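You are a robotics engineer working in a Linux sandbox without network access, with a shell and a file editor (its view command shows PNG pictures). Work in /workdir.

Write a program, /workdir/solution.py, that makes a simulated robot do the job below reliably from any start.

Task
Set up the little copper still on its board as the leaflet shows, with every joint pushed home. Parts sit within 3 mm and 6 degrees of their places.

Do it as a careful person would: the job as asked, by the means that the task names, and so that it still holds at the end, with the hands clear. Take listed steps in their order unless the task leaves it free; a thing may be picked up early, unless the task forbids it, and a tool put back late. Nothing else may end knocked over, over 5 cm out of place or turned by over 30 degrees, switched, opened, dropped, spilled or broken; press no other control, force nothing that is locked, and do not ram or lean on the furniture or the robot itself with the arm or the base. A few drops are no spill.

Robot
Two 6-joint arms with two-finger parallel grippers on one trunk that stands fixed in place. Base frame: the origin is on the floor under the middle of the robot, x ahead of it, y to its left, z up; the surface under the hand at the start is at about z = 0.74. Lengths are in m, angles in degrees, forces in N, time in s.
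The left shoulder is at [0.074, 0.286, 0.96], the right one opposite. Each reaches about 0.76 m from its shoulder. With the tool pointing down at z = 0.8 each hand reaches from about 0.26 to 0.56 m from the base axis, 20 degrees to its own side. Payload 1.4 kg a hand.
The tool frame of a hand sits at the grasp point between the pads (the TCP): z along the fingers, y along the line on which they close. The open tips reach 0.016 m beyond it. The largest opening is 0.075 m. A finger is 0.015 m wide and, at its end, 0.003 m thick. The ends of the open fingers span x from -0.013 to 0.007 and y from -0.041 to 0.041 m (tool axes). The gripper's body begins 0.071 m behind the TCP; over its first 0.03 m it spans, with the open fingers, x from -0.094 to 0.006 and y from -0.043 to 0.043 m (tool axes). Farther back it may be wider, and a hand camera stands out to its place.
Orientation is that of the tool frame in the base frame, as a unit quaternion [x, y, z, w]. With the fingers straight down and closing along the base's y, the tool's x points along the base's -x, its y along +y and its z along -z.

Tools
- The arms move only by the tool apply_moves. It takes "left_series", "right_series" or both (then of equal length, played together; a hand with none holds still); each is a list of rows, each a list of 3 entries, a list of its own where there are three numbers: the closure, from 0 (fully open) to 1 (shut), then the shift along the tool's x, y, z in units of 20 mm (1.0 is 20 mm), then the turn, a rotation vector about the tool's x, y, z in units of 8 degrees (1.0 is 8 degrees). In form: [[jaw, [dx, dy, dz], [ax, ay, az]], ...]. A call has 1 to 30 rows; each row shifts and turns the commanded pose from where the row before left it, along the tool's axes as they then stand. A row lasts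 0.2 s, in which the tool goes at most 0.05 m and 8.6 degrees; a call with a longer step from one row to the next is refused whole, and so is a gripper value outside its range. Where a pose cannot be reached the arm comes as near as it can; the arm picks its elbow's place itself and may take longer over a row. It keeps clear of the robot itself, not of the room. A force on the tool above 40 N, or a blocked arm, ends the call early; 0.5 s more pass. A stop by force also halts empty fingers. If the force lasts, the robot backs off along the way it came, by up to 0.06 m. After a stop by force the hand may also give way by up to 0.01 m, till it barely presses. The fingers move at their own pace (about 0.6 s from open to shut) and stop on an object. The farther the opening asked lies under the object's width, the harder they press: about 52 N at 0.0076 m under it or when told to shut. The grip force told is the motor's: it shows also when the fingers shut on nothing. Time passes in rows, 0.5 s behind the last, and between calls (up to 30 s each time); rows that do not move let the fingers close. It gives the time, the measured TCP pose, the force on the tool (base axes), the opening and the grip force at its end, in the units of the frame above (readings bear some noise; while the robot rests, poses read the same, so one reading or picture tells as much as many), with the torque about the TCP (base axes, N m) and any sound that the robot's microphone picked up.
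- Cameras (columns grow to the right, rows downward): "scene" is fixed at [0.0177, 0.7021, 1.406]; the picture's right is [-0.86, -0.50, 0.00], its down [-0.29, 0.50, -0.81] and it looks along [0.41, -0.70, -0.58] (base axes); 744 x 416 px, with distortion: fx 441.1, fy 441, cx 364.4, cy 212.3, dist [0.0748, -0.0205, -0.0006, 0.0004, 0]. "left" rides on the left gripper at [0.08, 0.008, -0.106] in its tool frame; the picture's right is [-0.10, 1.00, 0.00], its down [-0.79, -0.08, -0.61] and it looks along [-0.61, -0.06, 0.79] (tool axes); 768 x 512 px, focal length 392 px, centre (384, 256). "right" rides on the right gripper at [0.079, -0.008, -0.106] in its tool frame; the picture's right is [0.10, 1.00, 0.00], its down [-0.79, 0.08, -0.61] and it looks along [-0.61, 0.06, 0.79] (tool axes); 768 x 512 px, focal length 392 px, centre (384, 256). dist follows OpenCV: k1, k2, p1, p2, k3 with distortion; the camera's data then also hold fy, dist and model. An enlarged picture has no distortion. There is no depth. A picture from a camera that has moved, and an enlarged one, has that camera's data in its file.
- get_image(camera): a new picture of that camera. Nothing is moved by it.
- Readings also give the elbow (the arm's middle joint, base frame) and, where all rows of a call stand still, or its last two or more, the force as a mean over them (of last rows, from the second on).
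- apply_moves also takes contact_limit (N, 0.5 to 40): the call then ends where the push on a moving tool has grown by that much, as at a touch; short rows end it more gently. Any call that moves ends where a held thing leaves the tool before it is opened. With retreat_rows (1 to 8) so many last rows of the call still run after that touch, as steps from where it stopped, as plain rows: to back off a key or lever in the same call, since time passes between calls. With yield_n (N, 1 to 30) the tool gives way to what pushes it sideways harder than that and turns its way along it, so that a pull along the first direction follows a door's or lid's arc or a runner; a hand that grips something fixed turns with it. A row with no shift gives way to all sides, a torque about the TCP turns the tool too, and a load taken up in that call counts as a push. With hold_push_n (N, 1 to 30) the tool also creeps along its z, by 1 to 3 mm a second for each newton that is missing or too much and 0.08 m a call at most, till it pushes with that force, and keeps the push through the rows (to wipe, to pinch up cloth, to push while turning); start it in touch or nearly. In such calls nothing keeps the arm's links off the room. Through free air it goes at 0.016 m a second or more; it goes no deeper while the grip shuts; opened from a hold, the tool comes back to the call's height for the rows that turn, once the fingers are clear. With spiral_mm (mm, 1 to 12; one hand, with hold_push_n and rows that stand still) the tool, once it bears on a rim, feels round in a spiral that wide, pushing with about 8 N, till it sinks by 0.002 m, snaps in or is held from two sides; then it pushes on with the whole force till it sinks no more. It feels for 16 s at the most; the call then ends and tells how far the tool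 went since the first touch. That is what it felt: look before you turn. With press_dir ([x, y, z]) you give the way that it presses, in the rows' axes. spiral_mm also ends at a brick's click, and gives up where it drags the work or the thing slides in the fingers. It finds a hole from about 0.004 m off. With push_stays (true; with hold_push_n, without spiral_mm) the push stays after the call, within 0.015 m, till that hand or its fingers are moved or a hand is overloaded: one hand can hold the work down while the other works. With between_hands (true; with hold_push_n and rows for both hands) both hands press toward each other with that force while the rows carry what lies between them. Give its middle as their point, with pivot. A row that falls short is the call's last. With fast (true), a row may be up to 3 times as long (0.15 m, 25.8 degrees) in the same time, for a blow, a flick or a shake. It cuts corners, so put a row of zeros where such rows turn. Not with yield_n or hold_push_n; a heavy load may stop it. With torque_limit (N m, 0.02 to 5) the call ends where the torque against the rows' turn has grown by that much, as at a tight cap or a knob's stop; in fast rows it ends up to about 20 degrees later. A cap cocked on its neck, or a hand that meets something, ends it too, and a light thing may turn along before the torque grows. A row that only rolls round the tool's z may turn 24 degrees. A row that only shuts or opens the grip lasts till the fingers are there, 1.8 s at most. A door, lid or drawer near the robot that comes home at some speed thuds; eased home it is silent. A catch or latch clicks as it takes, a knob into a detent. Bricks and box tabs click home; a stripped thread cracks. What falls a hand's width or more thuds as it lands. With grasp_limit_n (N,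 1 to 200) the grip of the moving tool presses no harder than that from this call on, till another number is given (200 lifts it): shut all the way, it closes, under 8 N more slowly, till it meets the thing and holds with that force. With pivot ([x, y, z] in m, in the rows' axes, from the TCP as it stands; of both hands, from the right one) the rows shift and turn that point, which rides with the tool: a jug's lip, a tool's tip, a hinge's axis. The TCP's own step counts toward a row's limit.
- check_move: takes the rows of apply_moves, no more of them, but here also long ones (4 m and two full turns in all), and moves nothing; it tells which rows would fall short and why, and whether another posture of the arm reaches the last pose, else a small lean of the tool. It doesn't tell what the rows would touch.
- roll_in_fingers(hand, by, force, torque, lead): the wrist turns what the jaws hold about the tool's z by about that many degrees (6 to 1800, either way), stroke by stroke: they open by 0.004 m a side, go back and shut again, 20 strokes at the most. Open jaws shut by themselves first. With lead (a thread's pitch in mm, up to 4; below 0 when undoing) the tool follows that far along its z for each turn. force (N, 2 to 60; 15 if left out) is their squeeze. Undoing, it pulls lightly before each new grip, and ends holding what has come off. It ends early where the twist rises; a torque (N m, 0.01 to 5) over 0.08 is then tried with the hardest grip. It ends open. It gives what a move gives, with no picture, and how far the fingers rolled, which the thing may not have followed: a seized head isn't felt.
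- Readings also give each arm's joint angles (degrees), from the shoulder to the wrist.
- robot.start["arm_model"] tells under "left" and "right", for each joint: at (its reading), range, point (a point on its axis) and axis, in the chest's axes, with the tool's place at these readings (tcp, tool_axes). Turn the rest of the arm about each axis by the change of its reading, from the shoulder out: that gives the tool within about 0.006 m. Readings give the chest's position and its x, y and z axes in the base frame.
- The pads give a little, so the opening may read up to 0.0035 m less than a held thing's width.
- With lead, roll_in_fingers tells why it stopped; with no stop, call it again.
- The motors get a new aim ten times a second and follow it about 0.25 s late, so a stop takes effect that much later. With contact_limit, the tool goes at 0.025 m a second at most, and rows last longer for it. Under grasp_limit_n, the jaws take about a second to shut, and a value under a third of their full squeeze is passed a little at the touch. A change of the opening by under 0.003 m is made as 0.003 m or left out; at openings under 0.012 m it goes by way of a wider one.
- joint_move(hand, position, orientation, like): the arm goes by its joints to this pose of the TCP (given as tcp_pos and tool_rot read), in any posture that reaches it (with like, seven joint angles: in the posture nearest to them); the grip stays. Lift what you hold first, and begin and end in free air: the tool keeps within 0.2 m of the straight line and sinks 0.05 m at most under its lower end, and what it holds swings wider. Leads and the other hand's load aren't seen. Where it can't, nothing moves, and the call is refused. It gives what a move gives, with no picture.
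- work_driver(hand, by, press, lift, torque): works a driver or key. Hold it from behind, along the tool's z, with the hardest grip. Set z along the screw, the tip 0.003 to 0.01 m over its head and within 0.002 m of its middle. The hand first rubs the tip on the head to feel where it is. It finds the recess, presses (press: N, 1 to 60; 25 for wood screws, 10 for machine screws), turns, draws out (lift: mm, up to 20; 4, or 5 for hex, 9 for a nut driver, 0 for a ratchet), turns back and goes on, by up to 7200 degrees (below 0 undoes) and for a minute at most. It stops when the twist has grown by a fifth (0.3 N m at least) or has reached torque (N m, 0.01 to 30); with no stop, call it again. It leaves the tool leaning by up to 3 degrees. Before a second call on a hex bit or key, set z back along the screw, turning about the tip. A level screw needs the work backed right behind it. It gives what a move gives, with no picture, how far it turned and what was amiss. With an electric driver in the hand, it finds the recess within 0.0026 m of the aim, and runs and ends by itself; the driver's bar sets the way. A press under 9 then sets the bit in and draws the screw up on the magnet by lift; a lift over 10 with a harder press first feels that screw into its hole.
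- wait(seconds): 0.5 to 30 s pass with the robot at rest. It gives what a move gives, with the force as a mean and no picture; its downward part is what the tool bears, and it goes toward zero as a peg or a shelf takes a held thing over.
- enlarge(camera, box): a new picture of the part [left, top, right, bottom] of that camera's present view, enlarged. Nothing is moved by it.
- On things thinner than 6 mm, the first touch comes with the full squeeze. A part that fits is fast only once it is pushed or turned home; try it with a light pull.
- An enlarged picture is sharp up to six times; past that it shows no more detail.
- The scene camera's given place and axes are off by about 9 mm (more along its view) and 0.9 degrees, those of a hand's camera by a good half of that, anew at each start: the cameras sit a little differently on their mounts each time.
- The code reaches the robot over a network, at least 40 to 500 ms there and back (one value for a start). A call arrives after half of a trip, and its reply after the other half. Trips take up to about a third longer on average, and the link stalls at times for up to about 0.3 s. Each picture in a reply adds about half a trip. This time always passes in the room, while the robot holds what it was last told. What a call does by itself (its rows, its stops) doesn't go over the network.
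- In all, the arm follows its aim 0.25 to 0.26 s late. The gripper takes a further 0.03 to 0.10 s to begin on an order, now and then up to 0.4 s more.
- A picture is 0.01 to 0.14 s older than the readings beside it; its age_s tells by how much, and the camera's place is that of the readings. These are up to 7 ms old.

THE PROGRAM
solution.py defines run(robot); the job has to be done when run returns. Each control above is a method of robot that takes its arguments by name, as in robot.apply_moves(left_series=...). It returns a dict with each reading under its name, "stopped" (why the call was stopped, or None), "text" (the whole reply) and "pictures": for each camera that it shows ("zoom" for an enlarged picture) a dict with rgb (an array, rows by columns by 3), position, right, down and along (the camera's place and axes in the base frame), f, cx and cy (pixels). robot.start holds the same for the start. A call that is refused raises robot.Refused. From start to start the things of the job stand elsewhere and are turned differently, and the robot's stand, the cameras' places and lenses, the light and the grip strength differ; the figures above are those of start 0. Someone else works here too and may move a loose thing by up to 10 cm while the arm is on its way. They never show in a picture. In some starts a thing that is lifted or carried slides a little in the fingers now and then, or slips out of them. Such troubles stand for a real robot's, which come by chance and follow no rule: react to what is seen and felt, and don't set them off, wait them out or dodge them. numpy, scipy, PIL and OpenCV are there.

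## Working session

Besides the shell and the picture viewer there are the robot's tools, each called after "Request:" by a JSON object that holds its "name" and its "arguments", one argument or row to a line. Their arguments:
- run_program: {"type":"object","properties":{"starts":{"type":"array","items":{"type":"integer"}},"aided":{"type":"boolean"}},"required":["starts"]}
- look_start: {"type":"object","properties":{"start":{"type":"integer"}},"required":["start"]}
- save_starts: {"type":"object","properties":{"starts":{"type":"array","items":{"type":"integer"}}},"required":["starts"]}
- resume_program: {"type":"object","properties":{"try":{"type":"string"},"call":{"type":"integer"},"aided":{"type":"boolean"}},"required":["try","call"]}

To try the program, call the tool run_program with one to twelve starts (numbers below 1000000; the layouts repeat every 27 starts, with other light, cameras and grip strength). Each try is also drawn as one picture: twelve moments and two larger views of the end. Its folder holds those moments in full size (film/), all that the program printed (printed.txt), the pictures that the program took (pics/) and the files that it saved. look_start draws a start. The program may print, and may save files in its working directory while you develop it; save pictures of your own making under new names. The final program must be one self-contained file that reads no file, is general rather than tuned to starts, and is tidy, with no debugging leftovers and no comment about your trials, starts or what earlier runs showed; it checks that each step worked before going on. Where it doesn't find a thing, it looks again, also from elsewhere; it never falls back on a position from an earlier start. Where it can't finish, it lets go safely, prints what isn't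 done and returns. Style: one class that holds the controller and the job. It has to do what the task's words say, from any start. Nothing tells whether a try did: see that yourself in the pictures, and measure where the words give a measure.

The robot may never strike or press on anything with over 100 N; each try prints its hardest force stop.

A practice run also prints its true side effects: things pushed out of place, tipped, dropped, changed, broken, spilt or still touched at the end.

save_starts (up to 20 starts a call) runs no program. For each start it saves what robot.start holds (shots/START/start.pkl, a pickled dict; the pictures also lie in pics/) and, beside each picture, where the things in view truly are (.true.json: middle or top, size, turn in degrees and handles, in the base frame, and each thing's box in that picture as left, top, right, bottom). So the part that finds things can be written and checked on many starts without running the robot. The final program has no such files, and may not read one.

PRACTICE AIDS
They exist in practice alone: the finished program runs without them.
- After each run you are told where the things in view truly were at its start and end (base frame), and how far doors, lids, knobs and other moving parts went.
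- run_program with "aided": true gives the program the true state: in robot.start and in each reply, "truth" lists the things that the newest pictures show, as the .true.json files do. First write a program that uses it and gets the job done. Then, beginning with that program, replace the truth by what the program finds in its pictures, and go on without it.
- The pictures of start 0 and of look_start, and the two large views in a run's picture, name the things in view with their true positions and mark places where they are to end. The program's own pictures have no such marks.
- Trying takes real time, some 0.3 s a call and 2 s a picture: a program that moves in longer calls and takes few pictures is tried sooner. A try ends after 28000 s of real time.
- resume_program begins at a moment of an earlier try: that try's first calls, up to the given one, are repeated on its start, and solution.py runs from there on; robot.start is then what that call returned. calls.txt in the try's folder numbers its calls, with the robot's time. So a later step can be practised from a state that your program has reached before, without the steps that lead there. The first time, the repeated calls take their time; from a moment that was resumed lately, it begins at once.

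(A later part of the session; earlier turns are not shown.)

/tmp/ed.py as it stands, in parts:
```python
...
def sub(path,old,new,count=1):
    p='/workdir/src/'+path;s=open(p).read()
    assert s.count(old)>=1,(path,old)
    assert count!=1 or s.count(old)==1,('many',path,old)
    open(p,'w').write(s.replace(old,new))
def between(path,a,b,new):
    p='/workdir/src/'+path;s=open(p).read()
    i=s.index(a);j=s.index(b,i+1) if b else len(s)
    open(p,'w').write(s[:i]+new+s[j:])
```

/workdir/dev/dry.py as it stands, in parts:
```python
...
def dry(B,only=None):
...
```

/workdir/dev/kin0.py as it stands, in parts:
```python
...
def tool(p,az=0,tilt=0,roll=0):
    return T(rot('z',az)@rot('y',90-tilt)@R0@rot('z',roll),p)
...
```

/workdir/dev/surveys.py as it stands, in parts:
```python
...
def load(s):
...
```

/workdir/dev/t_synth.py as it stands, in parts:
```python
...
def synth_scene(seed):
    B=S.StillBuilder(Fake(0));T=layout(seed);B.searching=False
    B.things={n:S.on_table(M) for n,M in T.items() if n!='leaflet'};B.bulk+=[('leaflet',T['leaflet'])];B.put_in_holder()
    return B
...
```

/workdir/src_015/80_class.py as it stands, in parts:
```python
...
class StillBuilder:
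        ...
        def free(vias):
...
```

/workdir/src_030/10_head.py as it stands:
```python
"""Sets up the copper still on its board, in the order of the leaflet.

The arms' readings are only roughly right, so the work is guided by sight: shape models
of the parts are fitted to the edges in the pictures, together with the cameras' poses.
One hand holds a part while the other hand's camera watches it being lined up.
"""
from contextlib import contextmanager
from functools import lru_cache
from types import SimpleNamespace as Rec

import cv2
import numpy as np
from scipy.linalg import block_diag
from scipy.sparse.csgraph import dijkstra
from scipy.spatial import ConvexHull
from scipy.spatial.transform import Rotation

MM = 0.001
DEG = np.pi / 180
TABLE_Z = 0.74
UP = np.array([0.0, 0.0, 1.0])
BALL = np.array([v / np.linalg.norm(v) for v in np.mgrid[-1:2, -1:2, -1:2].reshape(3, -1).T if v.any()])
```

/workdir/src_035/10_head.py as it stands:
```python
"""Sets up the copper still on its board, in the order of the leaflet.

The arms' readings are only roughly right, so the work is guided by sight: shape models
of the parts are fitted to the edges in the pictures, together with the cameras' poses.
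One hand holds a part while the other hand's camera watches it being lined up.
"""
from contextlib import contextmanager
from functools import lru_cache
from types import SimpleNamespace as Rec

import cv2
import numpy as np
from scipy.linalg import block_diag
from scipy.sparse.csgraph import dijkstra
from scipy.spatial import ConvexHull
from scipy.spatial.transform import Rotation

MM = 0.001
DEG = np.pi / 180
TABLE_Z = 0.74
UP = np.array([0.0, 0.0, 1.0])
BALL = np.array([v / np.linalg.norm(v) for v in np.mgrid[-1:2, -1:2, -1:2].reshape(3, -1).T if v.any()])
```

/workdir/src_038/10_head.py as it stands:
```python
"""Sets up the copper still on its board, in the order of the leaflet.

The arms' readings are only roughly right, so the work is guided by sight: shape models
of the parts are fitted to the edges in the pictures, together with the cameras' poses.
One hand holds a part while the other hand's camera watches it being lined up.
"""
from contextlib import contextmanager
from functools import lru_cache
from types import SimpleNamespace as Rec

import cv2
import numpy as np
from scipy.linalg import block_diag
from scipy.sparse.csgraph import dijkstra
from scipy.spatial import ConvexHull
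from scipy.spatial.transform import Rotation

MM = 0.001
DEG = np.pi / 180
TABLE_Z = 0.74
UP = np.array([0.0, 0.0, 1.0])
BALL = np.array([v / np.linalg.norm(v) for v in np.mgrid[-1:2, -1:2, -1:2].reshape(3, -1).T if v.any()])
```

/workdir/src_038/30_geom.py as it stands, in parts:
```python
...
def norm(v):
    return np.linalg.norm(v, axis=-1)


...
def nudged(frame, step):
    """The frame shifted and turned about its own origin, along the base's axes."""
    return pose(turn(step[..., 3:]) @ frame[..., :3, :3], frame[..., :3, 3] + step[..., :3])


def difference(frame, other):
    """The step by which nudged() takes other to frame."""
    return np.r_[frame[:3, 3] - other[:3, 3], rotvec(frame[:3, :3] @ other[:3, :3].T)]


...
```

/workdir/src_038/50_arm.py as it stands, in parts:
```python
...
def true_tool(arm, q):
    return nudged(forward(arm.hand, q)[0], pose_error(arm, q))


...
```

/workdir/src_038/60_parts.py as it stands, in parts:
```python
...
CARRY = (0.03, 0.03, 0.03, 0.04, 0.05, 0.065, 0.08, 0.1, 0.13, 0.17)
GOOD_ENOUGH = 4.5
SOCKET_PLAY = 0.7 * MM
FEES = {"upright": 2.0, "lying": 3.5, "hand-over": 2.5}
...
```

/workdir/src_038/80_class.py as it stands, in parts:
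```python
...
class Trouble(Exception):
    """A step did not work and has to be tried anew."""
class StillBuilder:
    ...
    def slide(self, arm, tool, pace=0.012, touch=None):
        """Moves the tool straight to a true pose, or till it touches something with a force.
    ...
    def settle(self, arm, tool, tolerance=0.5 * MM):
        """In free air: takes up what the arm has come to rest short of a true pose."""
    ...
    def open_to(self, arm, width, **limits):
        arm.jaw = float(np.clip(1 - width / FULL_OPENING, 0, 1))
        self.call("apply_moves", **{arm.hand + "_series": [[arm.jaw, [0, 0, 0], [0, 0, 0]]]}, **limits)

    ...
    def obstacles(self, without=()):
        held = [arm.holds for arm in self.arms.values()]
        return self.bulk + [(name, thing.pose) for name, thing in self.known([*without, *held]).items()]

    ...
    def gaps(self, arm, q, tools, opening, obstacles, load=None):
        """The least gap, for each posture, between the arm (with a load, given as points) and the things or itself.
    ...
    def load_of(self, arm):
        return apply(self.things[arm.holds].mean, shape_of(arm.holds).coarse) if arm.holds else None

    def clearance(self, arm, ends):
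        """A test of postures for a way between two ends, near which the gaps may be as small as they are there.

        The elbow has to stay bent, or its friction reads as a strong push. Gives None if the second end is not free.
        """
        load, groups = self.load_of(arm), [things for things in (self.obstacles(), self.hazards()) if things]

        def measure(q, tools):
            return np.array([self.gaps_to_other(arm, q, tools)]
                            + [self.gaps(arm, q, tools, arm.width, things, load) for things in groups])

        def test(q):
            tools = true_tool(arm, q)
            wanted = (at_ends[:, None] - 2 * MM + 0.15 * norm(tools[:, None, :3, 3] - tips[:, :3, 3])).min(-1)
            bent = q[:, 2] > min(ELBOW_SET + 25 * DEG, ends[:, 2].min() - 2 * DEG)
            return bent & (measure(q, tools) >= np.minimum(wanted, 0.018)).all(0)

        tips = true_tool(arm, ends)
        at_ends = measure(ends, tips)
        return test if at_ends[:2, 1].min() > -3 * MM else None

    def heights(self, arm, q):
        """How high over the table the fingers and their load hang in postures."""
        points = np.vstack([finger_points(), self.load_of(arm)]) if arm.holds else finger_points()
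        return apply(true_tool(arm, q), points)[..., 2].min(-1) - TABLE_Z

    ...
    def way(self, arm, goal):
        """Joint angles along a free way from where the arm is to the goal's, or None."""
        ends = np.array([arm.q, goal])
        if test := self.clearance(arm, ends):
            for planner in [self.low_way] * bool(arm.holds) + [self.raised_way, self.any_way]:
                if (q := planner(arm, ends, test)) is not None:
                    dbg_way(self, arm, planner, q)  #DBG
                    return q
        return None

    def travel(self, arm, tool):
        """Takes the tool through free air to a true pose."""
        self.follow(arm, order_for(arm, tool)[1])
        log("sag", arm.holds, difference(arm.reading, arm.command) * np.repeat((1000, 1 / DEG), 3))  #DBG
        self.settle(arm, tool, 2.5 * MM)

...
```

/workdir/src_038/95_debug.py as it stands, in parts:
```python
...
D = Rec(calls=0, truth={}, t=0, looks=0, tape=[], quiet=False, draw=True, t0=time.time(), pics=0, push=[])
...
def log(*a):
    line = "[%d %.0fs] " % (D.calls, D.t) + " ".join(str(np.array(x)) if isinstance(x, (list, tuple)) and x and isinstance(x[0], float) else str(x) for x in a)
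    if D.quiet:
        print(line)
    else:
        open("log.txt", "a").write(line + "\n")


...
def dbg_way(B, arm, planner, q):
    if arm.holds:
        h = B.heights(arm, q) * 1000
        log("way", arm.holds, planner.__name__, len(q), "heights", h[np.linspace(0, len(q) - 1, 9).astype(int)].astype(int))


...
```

```bash
cd /workdir && python3 - <<'EOF'
import pickle
tape=pickle.load(open('runs/038_start5007/tape.pkl','rb'))[0]
for k in range(618,641):
    c,a,r=tape[k-1]
    if r.get('t'): print(k,c,a,r.get('left_tcp_pos'),r.get('left_contact_force'),r['left_joint angles'],(r['stopped'] or '')[:60])
EOF
grep -h "did not get to its place" runs/02[4-9]*/log.txt runs/03*/log.txt | wc -l; grep -c "did not get to its place" runs/02[4-9]*/log.txt runs/03*/log.txt | grep -v ":0"
```

```text
618 apply_moves {} [0.5826, -0.0399, 0.9812] [-5.3, 2.5, -3.7] [33.5, 46.4, 0.0, 52.1, 29.8, 91.7, -0.6] 
619 apply_moves {} [0.5867, -0.0383, 0.9827] [-0.3, -0.9, -2.0] [33.4, 47.2, 0.0, 50.6, 30.4, 92.5, -0.6] 
620 apply_moves {'grasp_limit_n': 10} [0.5867, -0.0383, 0.9827] [0.1, -1.5, -1.6] [33.4, 47.1, 0.0, 50.6, 30.4, 92.5, -0.6] 
621 apply_moves {} [0.5867, -0.0383, 0.9828] [0.7, 0.4, -1.7] [33.4, 47.1, 0.0, 50.6, 30.4, 92.5, -0.6] 
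622 apply_moves {} [0.5867, -0.0383, 0.9828] [0.3, -0.5, -1.7] [33.4, 47.1, 0.0, 50.6, 30.4, 92.5, -0.6] 
623 apply_moves {} [0.5877, -0.0402, 0.9843] [-2.2, 1.9, -1.3] [33.5, 48.0, 0.0, 48.7, 31.5, 92.5, -0.6] 
624 apply_moves {} [0.5872, -0.0382, 0.9795] [3.4, -2.3, -0.6] [33.2, 47.3, 0.0, 50.9, 30.1, 91.9, -0.9] 
625 apply_moves {} [0.5887, -0.0399, 0.9849] [-5.1, 2.8, -3.3] [33.3, 47.9, 0.0, 48.9, 31.2, 91.9, -0.9] 
626 apply_moves {'contact_limit': np.float64(22.569786542787373)} [0.5867, -0.0382, 0.9785] [-3.6, 1.6, -2.9] [33.3, 47.4, 0.0, 50.9, 30.2, 91.9, -0.9] 
627 apply_moves {'contact_limit': np.float64(21.95306410316123)} [0.5876, -0.0407, 0.9874] [-3.0, 1.5, -1.9] [33.5, 48.0, 0.0, 48.2, 32.0, 92.3, -0.6] 
628 wait {'seconds': 1} [0.5876, -0.0407, 0.9875] [-2.6, 1.2, -1.9] [33.5, 48.0, 0.0, 48.2, 32.0, 92.3, -0.6] 
629 apply_moves {} [0.5877, -0.0408, 0.9875] [-1.6, 2.1, -1.4] [33.5, 48.0, 0.0, 48.1, 32.0, 92.3, -0.6] 
630 apply_moves {} [0.5898, -0.0377, 0.9778] [6.4, -3.2, 0.1] [27.0, 58.8, 0.0, 28.8, 46.4, 63.2, -22.6] 
631 apply_moves {'contact_limit': 25.0} [0.5898, -0.039, 0.9868] [-0.5, 0.0, -1.2] [27.1, 59.3, 0.0, 26.2, 47.7, 62.7, -23.1] 
632 apply_moves {} [0.5912, -0.0393, 0.9866] [1.1, -0.4, -1.6] [27.0, 57.7, 0.0, 29.7, 45.0, 62.7, -23.1] 
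633 apply_moves {} [0.5889, -0.0387, 0.9801] [6.6, -3.1, -0.8] [27.1, 58.9, 0.0, 28.3, 46.7, 62.9, -23.0] 
634 apply_moves {'contact_limit': 25.0} [0.5892, -0.037, 0.9791] [4.4, -3.1, -0.5] [27.0, 61.2, 0.0, 23.4, 50.1, 62.9, -23.0] 
635 apply_moves {'contact_limit': 25.0} [0.5928, -0.0415, 0.9903] [-2.5, 0.8, -3.3] [27.1, 57.5, 0.0, 30.0, 44.0, 62.7, -23.0] 
636 wait {'seconds': 1} [0.592, -0.0405, 0.9884] [-3.0, 1.6, -3.4] [27.1, 57.7, 0.0, 29.6, 44.7, 62.7, -23.1] 
637 apply_moves {} [0.5841, -0.0414, 0.9818] [0.0, 0.2, -2.7] [37.8, 52.5, 0.0, 40.5, 38.4, 111.5, 13.4] 
638 apply_moves {} [0.5873, -0.0398, 0.9863] [-5.7, 4.5, -3.8] [37.6, 54.2, 0.0, 36.4, 41.1, 112.0, 13.8] 
639 apply_moves {} [0.585, -0.0404, 0.9825] [6.2, -4.8, 0.2] [37.8, 52.5, 0.0, 40.6, 38.2, 112.0, 13.8] 
640 apply_moves {'grasp_limit_n': 10} [0.5849, -0.04, 0.9816] [1.7, -0.5, -1.6] [37.8, 52.5, 0.0, 40.7, 38.2, 112.0, 13.8] 
3
runs/035_start4021/log.txt:1
runs/038_start5007/log.txt:2
```

```bash
cd /workdir/dev && grep -n "def nudged" -A8 ../src/30_geom.py && grep -n "def difference" -A6 ../src/30_geom.py && python3 - <<'EOF'
from ed import *
between('80_class.py','    def settle(self','    def open_to(','''    def settle(self, arm, tool, tolerance=0.5 * MM):
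        """In free air: takes up what the arm has come to rest short of a true pose; if it overshoots, half of that."""
        share, miss = 1.0, difference(tool, arm.tool.pose)
        for allowed in (tolerance,) * 3 + (tolerance + MM,) * 2:
            if norm(miss[:3]) < allowed and norm(miss[3:]) < 10 * allowed:
                break
            arm.command = arm.reading
            self.slide(arm, nudged(arm.tool.pose, share * miss),
                       touch=15 if norm(miss[:3]) > 5 * MM or allowed > tolerance else None)
            before, miss = miss[:3], difference(tool, arm.tool.pose)
            if miss[:3] @ before < -0.7 * before @ before and norm(miss[:3]) > 1.5 * MM:
                share = 0.5
                log("overshoot", arm.hand, before * 1000, miss[:3] * 1000)  #DBG
        if norm(miss[:3]) > 5 * MM or norm(miss[3:]) > 3 * DEG:
            raise Trouble(f"the {arm.hand} hand did not get to its place")

''')
EOF
sed -n 1,80p t_synth.py
```

```text
57:def nudged(frame, step):
58-    """The frame shifted and turned about its own origin, along the base's axes."""
59-    return pose(turn(step[..., 3:]) @ frame[..., :3, :3], frame[..., :3, 3] + step[..., :3])
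60-
61-
62-def difference(frame, other):
63-    """The step by which nudged() takes other to frame."""
64-    return np.r_[frame[:3, 3] - other[:3, 3], rotvec(frame[:3, :3] @ other[:3, :3].T)]
65-
62:def difference(frame, other):
63-    """The step by which nudged() takes other to frame."""
64-    return np.r_[frame[:3, 3] - other[:3, 3], rotvec(frame[:3, :3] @ other[:3, :3].T)]
65-
66-
67-def carried(offset):
68-    """The matrix that gives, for a step of a frame, the step of a frame fixed to it at this offset."""
from dry import *
from synth import K,foot,gap
def layout(seed):
    r=np.random.default_rng(seed)
    while True:
        T={}
        for n in ['leaflet','board','pipe holder','block']+[p for p in S.PARTS if p!='neck']:
            pool=[k[n] for k in K if n in k];P=np.array([M[:2,3] for M in pool])
            for _ in range(200):
                M=pool[r.integers(len(pool))]
                xy=np.clip(M[:2,3]+r.normal(0,0.0 if n in('leaflet','block') else 0.04,2),P.min(0)-0.01,P.max(0)+0.01)
                yaw=S.yaw_of(M)+(0 if n in('leaflet','block') else r.normal(0,0.15) if n=='pipe holder' else r.uniform(-np.pi,np.pi))
                N=S.standing(*xy,yaw)
                if min(S.bearing(h,N[:3,3])[1] for h in S.SIDE)>(0.56 if n=='board' else 0.9 if n=='leaflet' else 0.72): continue
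                if S.gap_to_things(S.points_of(n,N),[('platform',S.standing(0,0))])<0.005: continue
                if all(gap(foot(n,N),foot(m,T[m]))>0.02 for m in T): T[n]=N;break
            else: break
        else:
            T['neck']=T['pipe holder']@S.NECK_IN_HOLDER
            return T
def synth_scene(seed):
    B=S.StillBuilder(Fake(0));T=layout(seed);B.searching=False
    B.things={n:S.on_table(M) for n,M in T.items() if n!='leaflet'};B.bulk+=[('leaflet',T['leaflet'])];B.put_in_holder()
    return B
if __name__=='__main__':
    S.D.quiet=True
    for s in range(int(sys.argv[1]),int(sys.argv[2])):
        print(s,dry(synth_scene(s))[:500],flush=True)
```

```bash
cd /workdir/dev && cat dry.py; grep -n "def dbg_way" -A8 ../src/95_debug.py
```

```text
"""Dry run: perfect arms, perfect sight. Tests plans and ways."""
from common import *
from t_plan import scene
class Dry:
    class Refused(Exception): pass
    def __init__(s,B):
        s.B=B;s.tool={h:a.reading.copy() for h,a in B.arms.items()};s.width={h:a.width for h,a in B.arms.items()};s.low=(1,None);s.holding={};s.rows=0
    def reply(s):
        r=dict(stopped=None,text='',pictures={},t=s.rows*0.2)
        for h in s.tool:
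            q,room=S.backward(h,s.tool[h])
            r.update({h+'_tcp_pos':s.tool[h][:3,3],h+'_tool_rot':S.Rotation.from_matrix(s.tool[h][:3,:3]).as_quat(),h+'_joint angles':np.insert(q/S.DEG,2,0),h+'_gripper_width':s.width[h],h+'_contact_force':[0,0,0]})
        return r
    def wait(s,**a): return s.reply()
    def apply_moves(s,**a):
        for h in s.tool:
            for jaw,d,t in a.get(h+'_series',[]):
                s.rows+=1
                new=s.tool[h]@S.pose(S.turn(np.array(t)*8*S.DEG),np.array(d)*0.02)
                if S.backward(h,new)[1]<-1*S.DEG: S.log('TROUBLE OUT OF REACH',h,S.backward(h,new)[0]/S.DEG)
                s.tool[h]=new;s.width[h]=max((1-jaw)*0.075,s.holding.get(h,0)*(jaw==1))
        return s.reply()
class DryBuilder(S.StillBuilder):
    def look(self,arms,focus=None): return [],{}
    def confirm(self,name,views): self.lose(name);self.note(S.Rec(name=name,pose=self.things[name].pose))
    def refind(self,name): self.lost.discard(name)
    def grip(self,arm,name,grasp):
        self.robot.holding[arm.hand]=grasp.width;super().grip(arm,name,grasp)
    def open_and_leave(self,arm): self.robot.holding.pop(arm.hand);super().open_and_leave(arm)
    def press(self,arm): pass
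    def lower(self,arm,goal): self.slide(arm,S.shifted(arm.tool.pose,-self.height_over(arm,goal)*S.UP))
    def watch(self,arm,name,goal): return super().watch(arm,name,goal) if WATCH else S.Rec(arms=[arm],zone=goal[None,:3,3],grip=self.things[name].mean)
WATCH='w' in sys.argv
def dry(B,only=None):
    B.__class__=DryBuilder;B.robot=Dry(B);lines=[];t=time.time()
    S.log=lambda *a:lines.append('<'+' '.join(str(x) for x in a[1:])+'>') if str(a[0]).startswith('TROUBLE') else None
    S.dbg_plan=lambda B,name,best:None if B.holder() and best.to=='seat' and best.cost<4 else lines.append('%s %s%s%.1f'%(name[:4],best.arm.hand[0],{'seat':'','table':'T','hand':'H'}[best.to],best.cost)) if best.to!='seat' or best.cost>3 else None
    old=S.shortest_way
    def sw(*a):
        t=time.time();r=old(*a)
        if r is None or time.time()-t>2.5: lines.append('prm%s%.0fs'%('!' if r is None else '',time.time()-t))
        return r
    if 'v' in sys.argv: S.dbg_way=lambda B,arm,p,q:arm.holds and print(arm.holds,p.__name__,len(q),(B.heights(arm,q)*1000)[np.linspace(0,len(q)-1,9).astype(int)].astype(int))
    S.shortest_way=sw
    if only:
        for n in S.PARTS:
            if n==only: break
            B.things[n]=S.body(B.seat_of(n),S.SEAT_DOUBT,B.things[S.PARTS[n].base]);B.seated.append(n)
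        B.next_part=lambda:None if only in B.seated else only
    else: B.barred=B.barred_parts()
    r=B.attempt(B.assemble);S.shortest_way=old
    return ('FAIL ' if r else 'ok ')+'%.0fs '%(time.time()-t)+'; '.join(lines)
if __name__=='__main__':
    for s in [int(a) for a in sys.argv[1:] if a.isdigit()]:
        B=scene(s)
        if len(B.things)<14: print(s,'lacks',[n for n in [*S.PARTS,*S.FIXTURES] if n not in B.things]);continue
        print(s,dry(B)[:900],flush=True)
93:def dbg_way(B, arm, planner, q):
94-    if arm.holds:
95-        h = B.heights(arm, q) * 1000
96-        log("way", arm.holds, planner.__name__, len(q), "heights", h[np.linspace(0, len(q) - 1, 9).astype(int)].astype(int))
97-
98-
99-def dbg_examined(B, views, find):
100-    D.looks += 1
101-    log("examined", find.name, "%.2f/%.0f" % (find.support, find.length), "picture", D.looks, middle_of(find.name, find.pose) * 1000, "lean %.0f" % (lean_of(find.pose) / DEG), D.truth.get(find.name, {}).get("centre"), D.truth.get(find.name, {}).get("tilt"))
```

```bash
cd /workdir/dev && python3 - <<'EOF'
from ed import *
between('80_class.py','    def clearance(self','        load, groups =','''    def clearance(self, arm, ends, widening):
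        """A test of postures for a way between two ends; the gaps have to widen at a rate from what they are there.

        The elbow has to stay bent, or its friction reads as a strong push. Gives None if the second end is not free.
        """
''')
sub('80_class.py','2 * MM + 0.15 * norm(tools','2 * MM + widening * norm(tools')
between('80_class.py','        ends = np.array([arm.q, goal])\n        if test','    def travel(','''        ends = np.array([arm.q, goal])
        planners = [self.low_way] * bool(arm.holds) + [self.raised_way]
        for planner, widening in [(one, rate) for one in planners for rate in WIDENING] + [(self.any_way, 0.15)]:
            if (test := self.clearance(arm, ends, widening)) and (q := planner(arm, ends, test)) is not None:
                dbg_way(self, arm, planner, q)  #DBG
                return q
        return None

''')
sub('60_parts.py','GOOD_ENOUGH = 4.5\n','WIDENING = (0.45, 0.15)\nGOOD_ENOUGH = 4.5\n')
EOF
cat > t_wide.py <<'EOF'
from t_synth import *
S.D.quiet=True
S.WIDENING=eval(sys.argv[3])
rows=[]
def hook(B,arm,p,q):
    tools=S.true_tool(arm,q); g=B.gaps(arm,q,tools,arm.width,B.obstacles(),B.load_of(arm))
    d=np.minimum(S.norm(tools[:,:3,3]-tools[0,:3,3]),S.norm(tools[:,:3,3]-tools[-1,:3,3]))
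    h=B.heights(arm,q); L=S.norm(np.diff(tools[:,:3,3],axis=0))
    rows.append((bool(arm.holds),p.__name__,g[d>0.025].min(initial=0.03)*1000,L.sum(),(L*h[1:]).sum()))
S.dbg_way=hook
t=time.time();fails=0
for s in range(int(sys.argv[1]),int(sys.argv[2])):
    fails+=dry(synth_scene(s)).startswith('FAIL')
from collections import Counter
for held in (True,False):
    R=[r for r in rows if r[0]==held]; g=np.array([r[2] for r in R])
    print(S.WIDENING,'held' if held else 'empty',len(R),Counter(r[1] for r in R),'gap<6/9/12:',(g<6).sum(),(g<9).sum(),(g<12).sum(),'len %.1f'%sum(r[3] for r in R),'height %.0f'%(1000*sum(r[4] for r in R)/sum(r[3] for r in R)))
print('fails',fails,'time %.0f'%(time.time()-t))
EOF
export OMP_NUM_THREADS=1 OPENBLAS_NUM_THREADS=1; (timeout 570 python3 t_wide.py 0 12 "(0.15,)" > /tmp/w1.txt 2>&1 &) ; timeout 570 python3 t_wide.py 0 12 "(0.45,0.15)" > /tmp/w2.txt 2>&1; sleep 5; cat /tmp/w1.txt /tmp/w2.txt
```

```text
(no output)
```

```bash
cd /workdir/dev && export OMP_NUM_THREADS=1 OPENBLAS_NUM_THREADS=1; (nohup python3 t_wide.py 0 10 "(0.15,)" > /tmp/w1.txt 2>&1 &) ; python3 t_wide.py 0 10 "(0.45,0.15)" > /tmp/w2.txt 2>&1; sleep 5; cat /tmp/w1.txt /tmp/w2.txt
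```

```text
Still running in the background as job /tmp/bash_jobs.1000/9fa7086f525e (pid 7298).
```

```bash
cat /tmp/w1.txt /tmp/w2.txt
```

```text
(0.15,) held 116 Counter({'low_way': 114, 'raised_way': 2}) gap<6/9/12: 1 1 1 len 59.6 height 72
(0.15,) empty 186 Counter({'raised_way': 186}) gap<6/9/12: 0 0 0 len 102.2 height 224
fails 0 time 644
(0.45, 0.15) held 116 Counter({'low_way': 114, 'raised_way': 2}) gap<6/9/12: 0 0 0 len 59.7 height 72
(0.45, 0.15) empty 186 Counter({'raised_way': 186}) gap<6/9/12: 0 0 0 len 102.3 height 224
fails 0 time 683
```

```bash
cd /workdir/dev && python3 - <<'EOF'
from ed import *
between('80_class.py','        planners = [self.low_way]','            if (test := self.clearance','''        planners = [self.low_way] * bool(arm.holds) + [self.raised_way]
        for planner, widening in [*product(planners, WIDENING), (self.any_way, min(WIDENING))]:
''')
sub('10_head.py','from types import','from itertools import product\nfrom types import')
EOF
python3 build.py && python3 lint.py && rm -rf ../src_038 && cp -r ../src ../src_039
```

```text
unused def __init__
unread attrs {None}
dbg []
2578 lines; >130: 0 >120: 0 max 120
```

Request:
{"name": "run_program", "arguments": {
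  "starts": [6006,6013,6014,6015,6016,6017,6018,6019,6020,6021],
  "aided": true
}}

```text
start 6006: the program ran to its end; ended at 1250 s after 866 calls; force stops 0; side effects: none; picture: runs/039_start6006/film.png
truly, at the start (base frame, m): still board middle [0.518, -0.049, 0.754], turned 1.0 degrees; spirit burner middle [0.74, 0.385, 0.758], turned 133.0 degrees; iron furnace middle [0.31, 0.161, 0.766], turned -163.0 degrees; copper boiler middle [0.565, 0.295, 0.778], turned -63.0 degrees; herb sieve middle [0.437, 0.134, 0.756], turned 174.0 degrees; copper dome middle [0.371, 0.355, 0.77], turned -118.0 degrees; tasting cup middle [0.476, -0.353, 0.761], turned -79.0 degrees; tub stand middle [0.664, -0.237, 0.772], turned 159.0 degrees; cooling tub middle [0.536, 0.09, 0.778], turned -146.0 degrees; copper worm middle [0.305, -0.305, 0.781], turned -102.0 degrees; swan neck middle [0.473, -0.276, 0.782], turned -172.0 degrees; thermometer middle [0.318, -0.02, 0.752], turned 177.0 degrees; thermometer holder middle [0.38, -0.375, 0.749], turned -90.0 degrees; pipe holder middle [0.473, -0.275, 0.759], turned -172.0 degrees
truly, at the end (base frame, m): still board middle [0.518, -0.05, 0.754], turned 1.0 degrees; spirit burner middle [0.454, -0.051, 0.775], turned 93.0 degrees; iron furnace middle [0.453, -0.051, 0.784], turned 170.0 degrees; copper boiler middle [0.454, -0.05, 0.838], turned -101.0 degrees; copper dome middle [0.454, -0.051, 0.898], turned -170.0 degrees; tasting cup middle [0.584, -0.048, 0.779], turned -46.0 degrees; tub stand middle [0.583, -0.048, 0.79], turned -179.0 degrees; cooling tub middle [0.583, -0.048, 0.852], turned -168.0 degrees; copper worm middle [0.583, -0.048, 0.867], turned -89.0 degrees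; swan neck middle [0.519, -0.049, 0.932], turned 1.0 degrees; thermometer middle [0.475, -0.051, 0.968], turned 161.0 degrees; thermometer holder middle [0.38, -0.375, 0.749], turned -90.0 degrees
The still is set up.
advance the worm slipped out of the left hand

start 6013: the program ran to its end; ended at 1133 s after 776 calls; force stops 0; side effects: none; picture: runs/039_start6013/film.png
truly, at the start (base frame, m): still board middle [0.398, -0.067, 0.754], turned 43.0 degrees; spirit burner middle [0.433, 0.454, 0.758], turned 60.0 degrees; iron furnace middle [0.3, 0.299, 0.766], turned -178.0 degrees; copper boiler middle [0.289, 0.157, 0.778], turned -153.0 degrees; herb sieve middle [0.512, 0.169, 0.756], turned 18.0 degrees; copper dome middle [0.495, 0.328, 0.77], turned -8.0 degrees; tasting cup middle [0.59, -0.398, 0.761], turned 72.0 degrees; tub stand middle [0.27, -0.265, 0.772], turned -177.0 degrees; cooling tub middle [0.69, -0.325, 0.778], turned 39.0 degrees; copper worm middle [0.519, -0.308, 0.781], turned 141.0 degrees; swan neck middle [0.343, -0.406, 0.782], turned 179.0 degrees; thermometer middle [0.359, -0.252, 0.752], turned -29.0 degrees; pipe holder middle [0.344, -0.406, 0.759], turned 179.0 degrees; thermometer holder middle [0.33, -0.475, 0.749], turned -90.0 degrees
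truly, at the end (base frame, m): still board middle [0.398, -0.066, 0.754], turned 43.0 degrees; spirit burner middle [0.351, -0.111, 0.775], turned -16.0 degrees; iron furnace middle [0.351, -0.111, 0.784], turned 146.0 degrees; copper boiler middle [0.35, -0.11, 0.838], turned 173.0 degrees; copper dome middle [0.351, -0.11, 0.898], turned -68.0 degrees; tasting cup middle [0.445, -0.022, 0.779], turned 113.0 degrees; tub stand middle [0.446, -0.022, 0.79], turned -137.0 degrees; cooling tub middle [0.446, -0.022, 0.852], turned 82.0 degrees; copper worm middle [0.446, -0.022, 0.867], turned 177.0 degrees; swan neck middle [0.399, -0.065, 0.932], turned 43.0 degrees; thermometer middle [0.368, -0.095, 0.968], turned -2.0 degrees; thermometer holder middle [0.33, -0.475, 0.749], turned -90.0 degrees; pipe holder middle [0.344, -0.406, 0.759], turned 179.0 degrees
The still is set up.
advance the stand slipped out of the right hand

start 6014: the program ran to its end; ended at 1355 s after 896 calls; force stops 0; side effects: none; picture: runs/039_start6014/film.png
truly, at the start (base frame, m): still board middle [0.392, 0.012, 0.754], turned 0.0 degrees; spirit burner middle [0.364, 0.207, 0.758], turned 160.0 degrees; iron furnace middle [0.733, 0.234, 0.766], turned -116.0 degrees; copper boiler middle [0.54, 0.177, 0.778], turned -87.0 degrees; herb sieve middle [0.524, 0.317, 0.756], turned -127.0 degrees; copper dome middle [0.383, 0.301, 0.77], turned 100.0 degrees; tasting cup middle [0.465, -0.518, 0.761], turned -86.0 degrees; tub stand middle [0.711, -0.464, 0.772], turned 13.0 degrees; cooling tub middle [0.605, -0.032, 0.778], turned 8.0 degrees; copper worm middle [0.34, -0.27, 0.781], turned -46.0 degrees; swan neck middle [0.514, -0.287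, 0.782], turned -157.0 degrees; thermometer middle [0.596, -0.432, 0.752], turned 74.0 degrees; pipe holder middle [0.515, -0.287, 0.759], turned -157.0 degrees; thermometer holder middle [0.38, -0.475, 0.749], turned -90.0 degrees
truly, at the end (base frame, m): still board middle [0.392, 0.012, 0.754], turned 0.0 degrees; spirit burner middle [0.327, 0.012, 0.775], turned 126.0 degrees; iron furnace middle [0.328, 0.012, 0.784], turned -151.0 degrees; copper boiler middle [0.328, 0.012, 0.838], turned -118.0 degrees; copper dome middle [0.328, 0.012, 0.898], turned 55.0 degrees; tasting cup middle [0.456, 0.012, 0.779], turned -27.0 degrees; tub stand middle [0.457, 0.012, 0.79], turned 0.0 degrees; cooling tub middle [0.456, 0.012, 0.852], turned 11.0 degrees; copper worm middle [0.457, 0.012, 0.867], turned -14.0 degrees; swan neck middle [0.393, 0.013, 0.932], turned 0.0 degrees; thermometer middle [0.349, 0.012, 0.968], turned 137.0 degrees; thermometer holder middle [0.38, -0.475, 0.749], turned -90.0 degrees
The still is set up.

start 6015: the program ran to its end; ended at 1314 s after 773 calls; force stops 0; side effects: none; picture: runs/039_start6015/film.png
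truly, at the start (base frame, m): still board middle [0.409, -0.043, 0.754], turned -160.0 degrees; spirit burner middle [0.212, 0.373, 0.758], turned -131.0 degrees; iron furnace middle [0.284, 0.189, 0.766], turned -98.0 degrees; copper boiler middle [0.425, 0.15, 0.778], turned -87.0 degrees; herb sieve middle [0.445, 0.406, 0.756], turned -38.0 degrees; copper dome middle [0.493, 0.304, 0.77], turned 62.0 degrees; tasting cup middle [0.528, -0.211, 0.761], turned -121.0 degrees; tub stand middle [0.237, -0.233, 0.772], turned 83.0 degrees; cooling tub middle [0.372, -0.304, 0.778], turned 61.0 degrees; copper worm middle [0.427, -0.202, 0.781], turned 154.0 degrees; swan neck middle [0.372, -0.404, 0.782], turned 177.0 degrees; thermometer middle [0.179, -0.406, 0.752], turned 86.0 degrees; pipe holder middle [0.372, -0.404, 0.759], turned 177.0 degrees; thermometer holder middle [0.28, -0.475, 0.749], turned -90.0 degrees; leaflet middle [0.726, -0.069, 0.873], turned -90.0 degrees
truly, at the end (base frame, m): still board middle [0.409, -0.043, 0.754], turned -160.0 degrees; spirit burner middle [0.47, -0.02, 0.775], turned 70.0 degrees; iron furnace middle [0.47, -0.02, 0.784], turned -126.0 degrees; copper boiler middle [0.469, -0.02, 0.838], turned -106.0 degrees; copper dome middle [0.47, -0.021, 0.898], turned 25.0 degrees; tasting cup middle [0.348, -0.066, 0.779], turned -96.0 degrees; tub stand middle [0.348, -0.066, 0.79], turned 20.0 degrees; cooling tub middle [0.348, -0.065, 0.852], turned 96.0 degrees; copper worm middle [0.348, -0.065, 0.867], turned -178.0 degrees; swan neck middle [0.408, -0.043, 0.932], turned -160.0 degrees; thermometer middle [0.449, -0.028, 0.968], turned 157.0 degrees; thermometer holder middle [0.28, -0.475, 0.749], turned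 -90.0 degrees; pipe holder middle [0.372, -0.404, 0.759], turned 177.0 degrees
The still is set up.
advance the furnace slipped out of the right hand; advance the sieve has slid in the fingers; advance the right arm met something on its way; advance the right arm met something on its way

start 6016: the program ran to its end; ended at 1306 s after 865 calls; force stops 0; side effects: none; picture: runs/039_start6016/film.png
truly, at the start (base frame, m): still board middle [0.538, -0.019, 0.754], turned -8.0 degrees; spirit burner middle [0.329, 0.038, 0.758], turned 33.0 degrees; iron furnace middle [0.45, 0.14, 0.766], turned 88.0 degrees; copper boiler middle [0.615, 0.146, 0.778], turned -1.0 degrees; herb sieve middle [0.44, 0.472, 0.756], turned 91.0 degrees; copper dome middle [0.411, 0.322, 0.77], turned 124.0 degrees; tasting cup middle [0.487, -0.531, 0.761], turned 29.0 degrees; tub stand middle [0.428, -0.306, 0.772], turned 96.0 degrees; cooling tub middle [0.664, -0.517, 0.778], turned 103.0 degrees; copper worm middle [0.516, -0.17, 0.781], turned -138.0 degrees; swan neck middle [0.567, -0.37, 0.782], turned -159.0 degrees; thermometer middle [0.37, -0.476, 0.752], turned -63.0 degrees; thermometer holder middle [0.43, -0.425, 0.749], turned -90.0 degrees; pipe holder middle [0.567, -0.37, 0.759], turned -159.0 degrees
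truly, at the end (base frame, m): still board middle [0.539, -0.019, 0.754], turned -8.0 degrees; spirit burner middle [0.475, -0.009, 0.775], turned 12.0 degrees; iron furnace middle [0.475, -0.01, 0.784], turned 70.0 degrees; copper boiler middle [0.474, -0.01, 0.838], turned -26.0 degrees; copper dome middle [0.475, -0.01, 0.898], turned 81.0 degrees; tasting cup middle [0.603, -0.029, 0.779], turned 89.0 degrees; tub stand middle [0.603, -0.028, 0.79], turned 171.0 degrees; cooling tub middle [0.603, -0.028, 0.852], turned 162.0 degrees; copper worm middle [0.602, -0.028, 0.867], turned -123.0 degrees; swan neck middle [0.539, -0.019, 0.932], turned -8.0 degrees; thermometer middle [0.496, -0.012, 0.968], turned 3.0 degrees; thermometer holder middle [0.43, -0.425, 0.749], turned -90.0 degrees
The still is set up.
advance the boiler slipped out of the left hand

start 6017: the program ran to its end; ended at 1356 s after 810 calls; force stops 0; side effects: none; picture: runs/039_start6017/film.png
truly, at the start (base frame, m): still board middle [0.44, -0.042, 0.754], turned -95.0 degrees; spirit burner middle [0.303, 0.188, 0.758], turned -52.0 degrees; iron furnace middle [0.56, 0.33, 0.766], turned 41.0 degrees; copper boiler middle [0.598, 0.174, 0.778], turned -102.0 degrees; herb sieve middle [0.309, -0.067, 0.756], turned -107.0 degrees; copper dome middle [0.39, 0.166, 0.77], turned -63.0 degrees; tasting cup middle [0.577, -0.33, 0.761], turned -72.0 degrees; tub stand middle [0.331, -0.276, 0.772], turned 37.0 degrees; cooling tub middle [0.593, -0.005, 0.778], turned 68.0 degrees; copper worm middle [0.567, -0.587, 0.781], turned 102.0 degrees; swan neck middle [0.444, -0.399, 0.782], turned 179.0 degrees; thermometer middle [0.301, -0.146,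 0.752], turned 22.0 degrees; pipe holder middle [0.445, -0.4, 0.759], turned 179.0 degrees; thermometer holder middle [0.38, -0.475, 0.749], turned -90.0 degrees
truly, at the end (base frame, m): still board middle [0.44, -0.042, 0.754], turned -95.0 degrees; spirit burner middle [0.446, 0.023, 0.775], turned -63.0 degrees; iron furnace middle [0.447, 0.023, 0.784], turned 4.0 degrees; copper boiler middle [0.447, 0.023, 0.838], turned -126.0 degrees; copper dome middle [0.447, 0.023, 0.898], turned -73.0 degrees; tasting cup middle [0.435, -0.106, 0.779], turned -39.0 degrees; tub stand middle [0.434, -0.106, 0.79], turned 85.0 degrees; cooling tub middle [0.434, -0.106, 0.852], turned 79.0 degrees; copper worm middle [0.434, -0.107, 0.867], turned 157.0 degrees; swan neck middle [0.44, -0.043, 0.932], turned -96.0 degrees; thermometer middle [0.445, 0.001, 0.968], turned 46.0 degrees; thermometer holder middle [0.38, -0.475, 0.749], turned -90.0 degrees; pipe holder middle [0.445, -0.4, 0.759], turned 179.0 degrees
The still is set up.

start 6018: the program ran to its end; ended at 1345 s after 886 calls; force stops 2, the hardest at 40 N; side effects: none; picture: runs/039_start6018/film.png
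truly, at the start (base frame, m): still board middle [0.508, -0.034, 0.754], turned 21.0 degrees; spirit burner middle [0.44, 0.309, 0.758], turned 172.0 degrees; iron furnace middle [0.39, 0.178, 0.766], turned 33.0 degrees; copper boiler middle [0.562, 0.217, 0.778], turned -80.0 degrees; herb sieve middle [0.298, 0.469, 0.756], turned 52.0 degrees; copper dome middle [0.526, 0.331, 0.77], turned 87.0 degrees; tasting cup middle [0.476, -0.452, 0.761], turned 89.0 degrees; tub stand middle [0.38, -0.26, 0.772], turned -122.0 degrees; cooling tub middle [0.624, -0.198, 0.778], turned 173.0 degrees; copper worm middle [0.32, -0.388, 0.781], turned -180.0 degrees; swan neck middle [0.533, -0.337, 0.782], turned -159.0 degrees; thermometer middle [0.634, -0.486, 0.752], turned -68.0 degrees; thermometer holder middle [0.38, -0.425, 0.749], turned -90.0 degrees; pipe holder middle [0.534, -0.337, 0.759], turned -159.0 degrees
truly, at the end (base frame, m): still board middle [0.508, -0.034, 0.754], turned 21.0 degrees; spirit burner middle [0.448, -0.058, 0.775], turned 132.0 degrees; iron furnace middle [0.447, -0.058, 0.784], turned 12.0 degrees; copper boiler middle [0.448, -0.058, 0.838], turned -114.0 degrees; copper dome middle [0.448, -0.057, 0.898], turned 37.0 degrees; tasting cup middle [0.569, -0.011, 0.779], turned 143.0 degrees; tub stand middle [0.569, -0.011, 0.79], turned -159.0 degrees; cooling tub middle [0.569, -0.01, 0.852], turned -175.0 degrees; copper worm middle [0.569, -0.01, 0.867], turned -110.0 degrees; swan neck middle [0.509, -0.034, 0.932], turned 21.0 degrees; thermometer middle [0.468, -0.05, 0.968], turned -15.0 degrees; thermometer holder middle [0.38, -0.425, 0.749], turned -90.0 degrees
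The still is set up.
advance the thermometer is not where it was; advance something is between the fingers of the right hand

start 6019: the program ran to its end; ended at 1101 s after 793 calls; force stops 0; side effects: none; picture: runs/039_start6019/film.png
truly, at the start (base frame, m): still board middle [0.412, -0.158, 0.754], turned 170.0 degrees; spirit burner middle [0.588, 0.315, 0.758], turned -132.0 degrees; iron furnace middle [0.35, 0.194, 0.766], turned -79.0 degrees; copper boiler middle [0.573, 0.094, 0.778], turned 33.0 degrees; herb sieve middle [0.445, 0.073, 0.756], turned -98.0 degrees; copper dome middle [0.431, 0.345, 0.77], turned -79.0 degrees; tasting cup middle [0.532, -0.558, 0.761], turned -42.0 degrees; tub stand middle [0.556, -0.419, 0.772], turned 91.0 degrees; cooling tub middle [0.482, -0.306, 0.778], turned -95.0 degrees; copper worm middle [0.575, -0.31, 0.781], turned -44.0 degrees; swan neck middle [0.41, -0.432, 0.782], turned -174.0 degrees; thermometer middle [0.317, -0.516, 0.752], turned -10.0 degrees; pipe holder middle [0.41, -0.432, 0.759], turned -174.0 degrees; thermometer holder middle [0.38, -0.525, 0.749], turned -90.0 degrees
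truly, at the end (base frame, m): still board middle [0.412, -0.158, 0.754], turned 170.0 degrees; spirit burner middle [0.477, -0.17, 0.775], turned 170.0 degrees; iron furnace middle [0.477, -0.17, 0.784], turned -125.0 degrees; copper boiler middle [0.476, -0.17, 0.838], turned 0.0 degrees; copper dome middle [0.476, -0.171, 0.898], turned -133.0 degrees; tasting cup middle [0.348, -0.147, 0.779], turned 11.0 degrees; tub stand middle [0.348, -0.147, 0.79], turned -10.0 degrees; cooling tub middle [0.347, -0.146, 0.852], turned -67.0 degrees; copper worm middle [0.347, -0.147, 0.867], turned -15.0 degrees; swan neck middle [0.41, -0.159, 0.932], turned 170.0 degrees; thermometer middle [0.453, -0.167, 0.968], turned 43.0 degrees; thermometer holder middle [0.38, -0.525, 0.749], turned -90.0 degrees; pipe holder middle [0.41, -0.432, 0.759], turned -174.0 degrees
The still is set up.

start 6020: the program ran to its end; ended at 1077 s after 763 calls; force stops 0; side effects: none; picture: runs/039_start6020/film.png
truly, at the start (base frame, m): still board middle [0.387, -0.035, 0.754], turned -88.0 degrees; spirit burner middle [0.32, 0.34, 0.758], turned 115.0 degrees; iron furnace middle [0.221, 0.162, 0.766], turned 155.0 degrees; copper boiler middle [0.427, 0.198, 0.778], turned -124.0 degrees; herb sieve middle [0.355, 0.505, 0.756], turned -83.0 degrees; copper dome middle [0.439, 0.379, 0.77], turned 19.0 degrees; tasting cup middle [0.568, -0.227, 0.761], turned -140.0 degrees; tub stand middle [0.222, -0.08, 0.772], turned 55.0 degrees; cooling tub middle [0.537, 0.02, 0.778], turned 31.0 degrees; copper worm middle [0.511, -0.49, 0.781], turned -1.0 degrees; swan neck middle [0.397, -0.253, 0.782], turned -166.0 degrees; thermometer middle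 [0.35, -0.442, 0.752], turned -102.0 degrees; pipe holder middle [0.397, -0.253, 0.759], turned -166.0 degrees; thermometer holder middle [0.28, -0.425, 0.749], turned -90.0 degrees
truly, at the end (base frame, m): still board middle [0.387, -0.035, 0.754], turned -88.0 degrees; spirit burner middle [0.384, 0.03, 0.775], turned 64.0 degrees; iron furnace middle [0.385, 0.03, 0.784], turned 125.0 degrees; copper boiler middle [0.384, 0.03, 0.838], turned -148.0 degrees; copper dome middle [0.385, 0.031, 0.898], turned -31.0 degrees; tasting cup middle [0.389, -0.099, 0.779], turned -109.0 degrees; tub stand middle [0.39, -0.099, 0.79], turned 93.0 degrees; cooling tub middle [0.389, -0.1, 0.852], turned 16.0 degrees; copper worm middle [0.389, -0.1, 0.867], turned 52.0 degrees; swan neck middle [0.387, -0.035, 0.932], turned -88.0 degrees; thermometer middle [0.385, 0.008, 0.968], turned -31.0 degrees; thermometer holder middle [0.28, -0.425, 0.749], turned -90.0 degrees
The still is set up.

start 6021: the program ran to its end; ended at 1044 s after 721 calls; force stops 0; side effects: none; picture: runs/039_start6021/film.png
truly, at the start (base frame, m): still board middle [0.425, -0.042, 0.754], turned -87.0 degrees; spirit burner middle [0.577, 0.074, 0.758], turned -38.0 degrees; iron furnace middle [0.294, 0.209, 0.766], turned -163.0 degrees; copper boiler middle [0.435, 0.174, 0.778], turned -177.0 degrees; herb sieve middle [0.497, 0.418, 0.756], turned -96.0 degrees; copper dome middle [0.308, 0.345, 0.77], turned 59.0 degrees; tasting cup middle [0.428, -0.507, 0.761], turned 16.0 degrees; tub stand middle [0.352, -0.28, 0.772], turned 95.0 degrees; cooling tub middle [0.531, -0.263, 0.778], turned 37.0 degrees; copper worm middle [0.682, -0.386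, 0.781], turned -95.0 degrees; swan neck middle [0.428, -0.369, 0.782], turned 178.0 degrees; thermometer middle [0.274, -0.452, 0.752], turned 17.0 degrees; pipe holder middle [0.429, -0.369, 0.759], turned 178.0 degrees; thermometer holder middle [0.33, -0.475, 0.749], turned -90.0 degrees
truly, at the end (base frame, m): still board middle [0.425, -0.042, 0.754], turned -87.0 degrees; spirit burner middle [0.422, 0.022, 0.775], turned -53.0 degrees; iron furnace middle [0.422, 0.023, 0.784], turned 170.0 degrees; copper boiler middle [0.422, 0.023, 0.838], turned 159.0 degrees; copper dome middle [0.421, 0.023, 0.898], turned 11.0 degrees; tasting cup middle [0.429, -0.107, 0.779], turned 69.0 degrees; tub stand middle [0.429, -0.107, 0.79], turned 93.0 degrees; cooling tub middle [0.43, -0.107, 0.852], turned 59.0 degrees; copper worm middle [0.429, -0.107, 0.867], turned -59.0 degrees; swan neck middle [0.425, -0.042, 0.932], turned -87.0 degrees; thermometer middle [0.423, 0.001, 0.968], turned 114.0 degrees; thermometer holder middle [0.33, -0.475, 0.749], turned -90.0 degrees; pipe holder middle [0.429, -0.369, 0.759], turned 178.0 degrees
The still is set up.
```

```bash
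cd /workdir && awk '/===== thermometer/,0' runs/039_start6018/log.txt | grep -v "surprise\|sag" | cut -c1-260 | head -30; echo; grep -B7 -A2 "met something" runs/039_start6015/log.txt | grep -v surprise | cut -c1-280
```

```text
[730 1044s] ===== thermometer (resume at call 730)
[730 1044s] plan thermometer right seat cost 0.78 grasp [ 0.   0.  18.5] w 30 pad [-3.  0.  9.] tilt 30 q [-19.  65.  55.  29.  91.   1.] -> [31. 24. 77. 48. 90.  1.] goal [ 0.46 -0.05  0.96] lean 0
[735 1060s] look 85 ['right'] ther:332/0.56
[740 1066s] look 86 ['right'] ther:360/0.32
[740 1066s] TROUBLE advance the thermometer is not where it was
[743 1072s]    call apply_moves {'grasp_limit_n': 10} stopped: stopped in row 1 (right hand): the force on the tool passed its limit at 40 N (the readings are from after the | 
[744 1073s] TROUBLE advance something is between the fingers of the right hand
[746 1077s]    call apply_moves {} stopped: stopped in row 3 (right hand): the force on the tool passed its limit at 40 N (the readings are from after the | 
[749 1085s] overshoot right [ 3.22 -0.38  1.43] [-3.43  0.06 -1.93]
[751 1086s] look 87 ['right'] 
[754 1089s] look 88 ['right'] pipe:156/0.99
[757 1093s] look 89 ['right'] pipe:115/0.99
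[757 1093s] on seat thermometer len 0 0.00@0.0 0.00@3.5 0.00@7.0 0.00@10.5 0.00@14.0 [0. 0. 0. 0. 0. 0.]
[757 1093s] finds 0.52(2) 0.51(2) 0.51(2) 0.50(2) 0.50(2) 0.50(2) 0.50(2) 0.50(2) 0.50(2) 0.50(2) 0.50(2) 0.41(45)
[762 1118s] look 90 ['right'] pipe:195/0.95
[766 1121s] look 91 ['right'] pipe:114/1.00
[770 1126s] look 92 ['right'] pipe:393/0.98
[770 1126s] examined thermometer 0.49/2694 picture 93 [ 619.02 -495.54  750.57] lean 3 [ 0.63 -0.49  0.75] 0
[770 1126s] finds 0.49(3) 0.48(3) 0.48(3) 0.43(2) 0.42(3) 0.39(3) 0.33(53) 0.32(53) 0.31(54) 0.27(27) 0.25(27) 0.23(26)
[774 1134s] look 94 ['right'] boar:167/0.95 stan:110/0.73 pipe:489/0.97
[774 1134s] on seat thermometer len 0 0.00@0.0 0.00@3.5 0.00@7.0 0.00@10.5 0.00@14.0 [0. 0. 0. 0. 0. 0.]
[774 1134s] finds 0.50(2) 0.50(2) 0.49(2) 0.49(2) 0.49(2) 0.48(2) 0.48(3) 0.48(2) 0.48(2) 0.48(2) 0.47(3) 0.47(3)
[777 1158s] look 95 ['right'] boar:139/0.91 stan:35/0.56 pipe:439/0.98
[777 1158s] on seat thermometer len 0 0.00@0.0 0.00@3.5 0.00@7.0 0.00@10.5 0.00@14.0 [0. 0. 0. 0. 0. 0.]
[777 1158s] finds 0.51(2) 0.51(2) 0.51(2) 0.51(2) 0.50(2) 0.50(2) 0.50(2) 0.49(2) 0.49(2) 0.48(2) 0.47(2) 0.38(28)
[780 1180s] look 96 ['right'] boar:425/0.90 stan:259/0.68 furn:229/0.88 dome:128/0.63 boil:135/0.72 pipe:557/0.98 worm:139/0.56 tub:508/0.64 neck:74/0.55 cup:37/0.88
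[780 1180s] on seat thermometer len 0 0.00@0.0 0.00@3.5 0.00@7.0 0.00@10.5 0.00@14.0 [0. 0. 0. 0. 0. 0.]
[780 1180s] finds 0.51(2) 0.51(2) 0.50(2) 0.49(2) 0.48(2) 0.37(29) 0.36(28) 0.35(46) 0.35(46) 0.35(50) 0.34(0) 0.32(180)
[783 1188s] look 97 ['right'] pipe:662/0.98 bloc:351/0.98
[786 1191s] look 98 ['right'] pipe:497/0.99

[676 1095s] on seat neck len 3257 0.81@0.2 0.81@0.2 0.39@7.9 0.41@7.9 0.36@11.2 [ 0.38 -0.53  0.17 -0.35 -0.11 -0.02]
[676 1095s] released off [ 0.38 -0.53  0.17] [-0.35 -0.11 -0.02] TRUE(676) neck rel [0. 0.] z [156. 229.] tilt 0 yaw -160.0 est [ 0.07 -0.2 ] lean 0.4
[676 1095s] ===== thermometer (resume at call 676)
[676 1095s] plan thermometer right seat cost 3.25 grasp [ 0.   0.  18.5] w 30 pad [-3.  0.  9.] tilt 30 q [-34.  37. 125.  46.  96. -12.] -> [  49.   36.   65.   72.  119. -102.] goal [ 0.45 -0.03  0.96] lean 0
[679 1118s]    call apply_moves {} stopped:  | right hand out of reach, approached as far as the arm can: row 23 (row 23: the arm would meet the robot's body; short by 0.008 m and 2.0 degrees)
[679 1118s] TROUBLE advance the right arm met something on its way
[681 1122s] plan thermometer right seat cost 4.35 grasp [ 0.   0.  18.5] w 30 pad [-3.  0. 12.] tilt 30 q [-16.  31. 135.  37. 107. -33.] -> [  50.   36.   64.   73.  119. -102.] goal [ 0.45 -0.03  0.96] lean 0
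[683 1136s]    call apply_moves {} stopped:  | right hand out of reach, approached as far as the arm can: row 14 (row 14: the arm would meet the robot's body; short by 0.004 m and 1.0 degrees)
[683 1136s] TROUBLE advance the right arm met something on its way
[686 1145s] plan thermometer right table cost 6.97 grasp [ 0.   0.  18.5] w 30 pad [-3.  0.  9.] tilt 5 q [-33.  12. 150.  21.  92. -33.] -> [ -4.  33. 115.  36.  90.  -4.] goal [ 0.34 -0.32  0.74] lean 0
[688 1179s] sag None [ 1.3   2.81  0.31  0.42 -0.1  -0.36]
```

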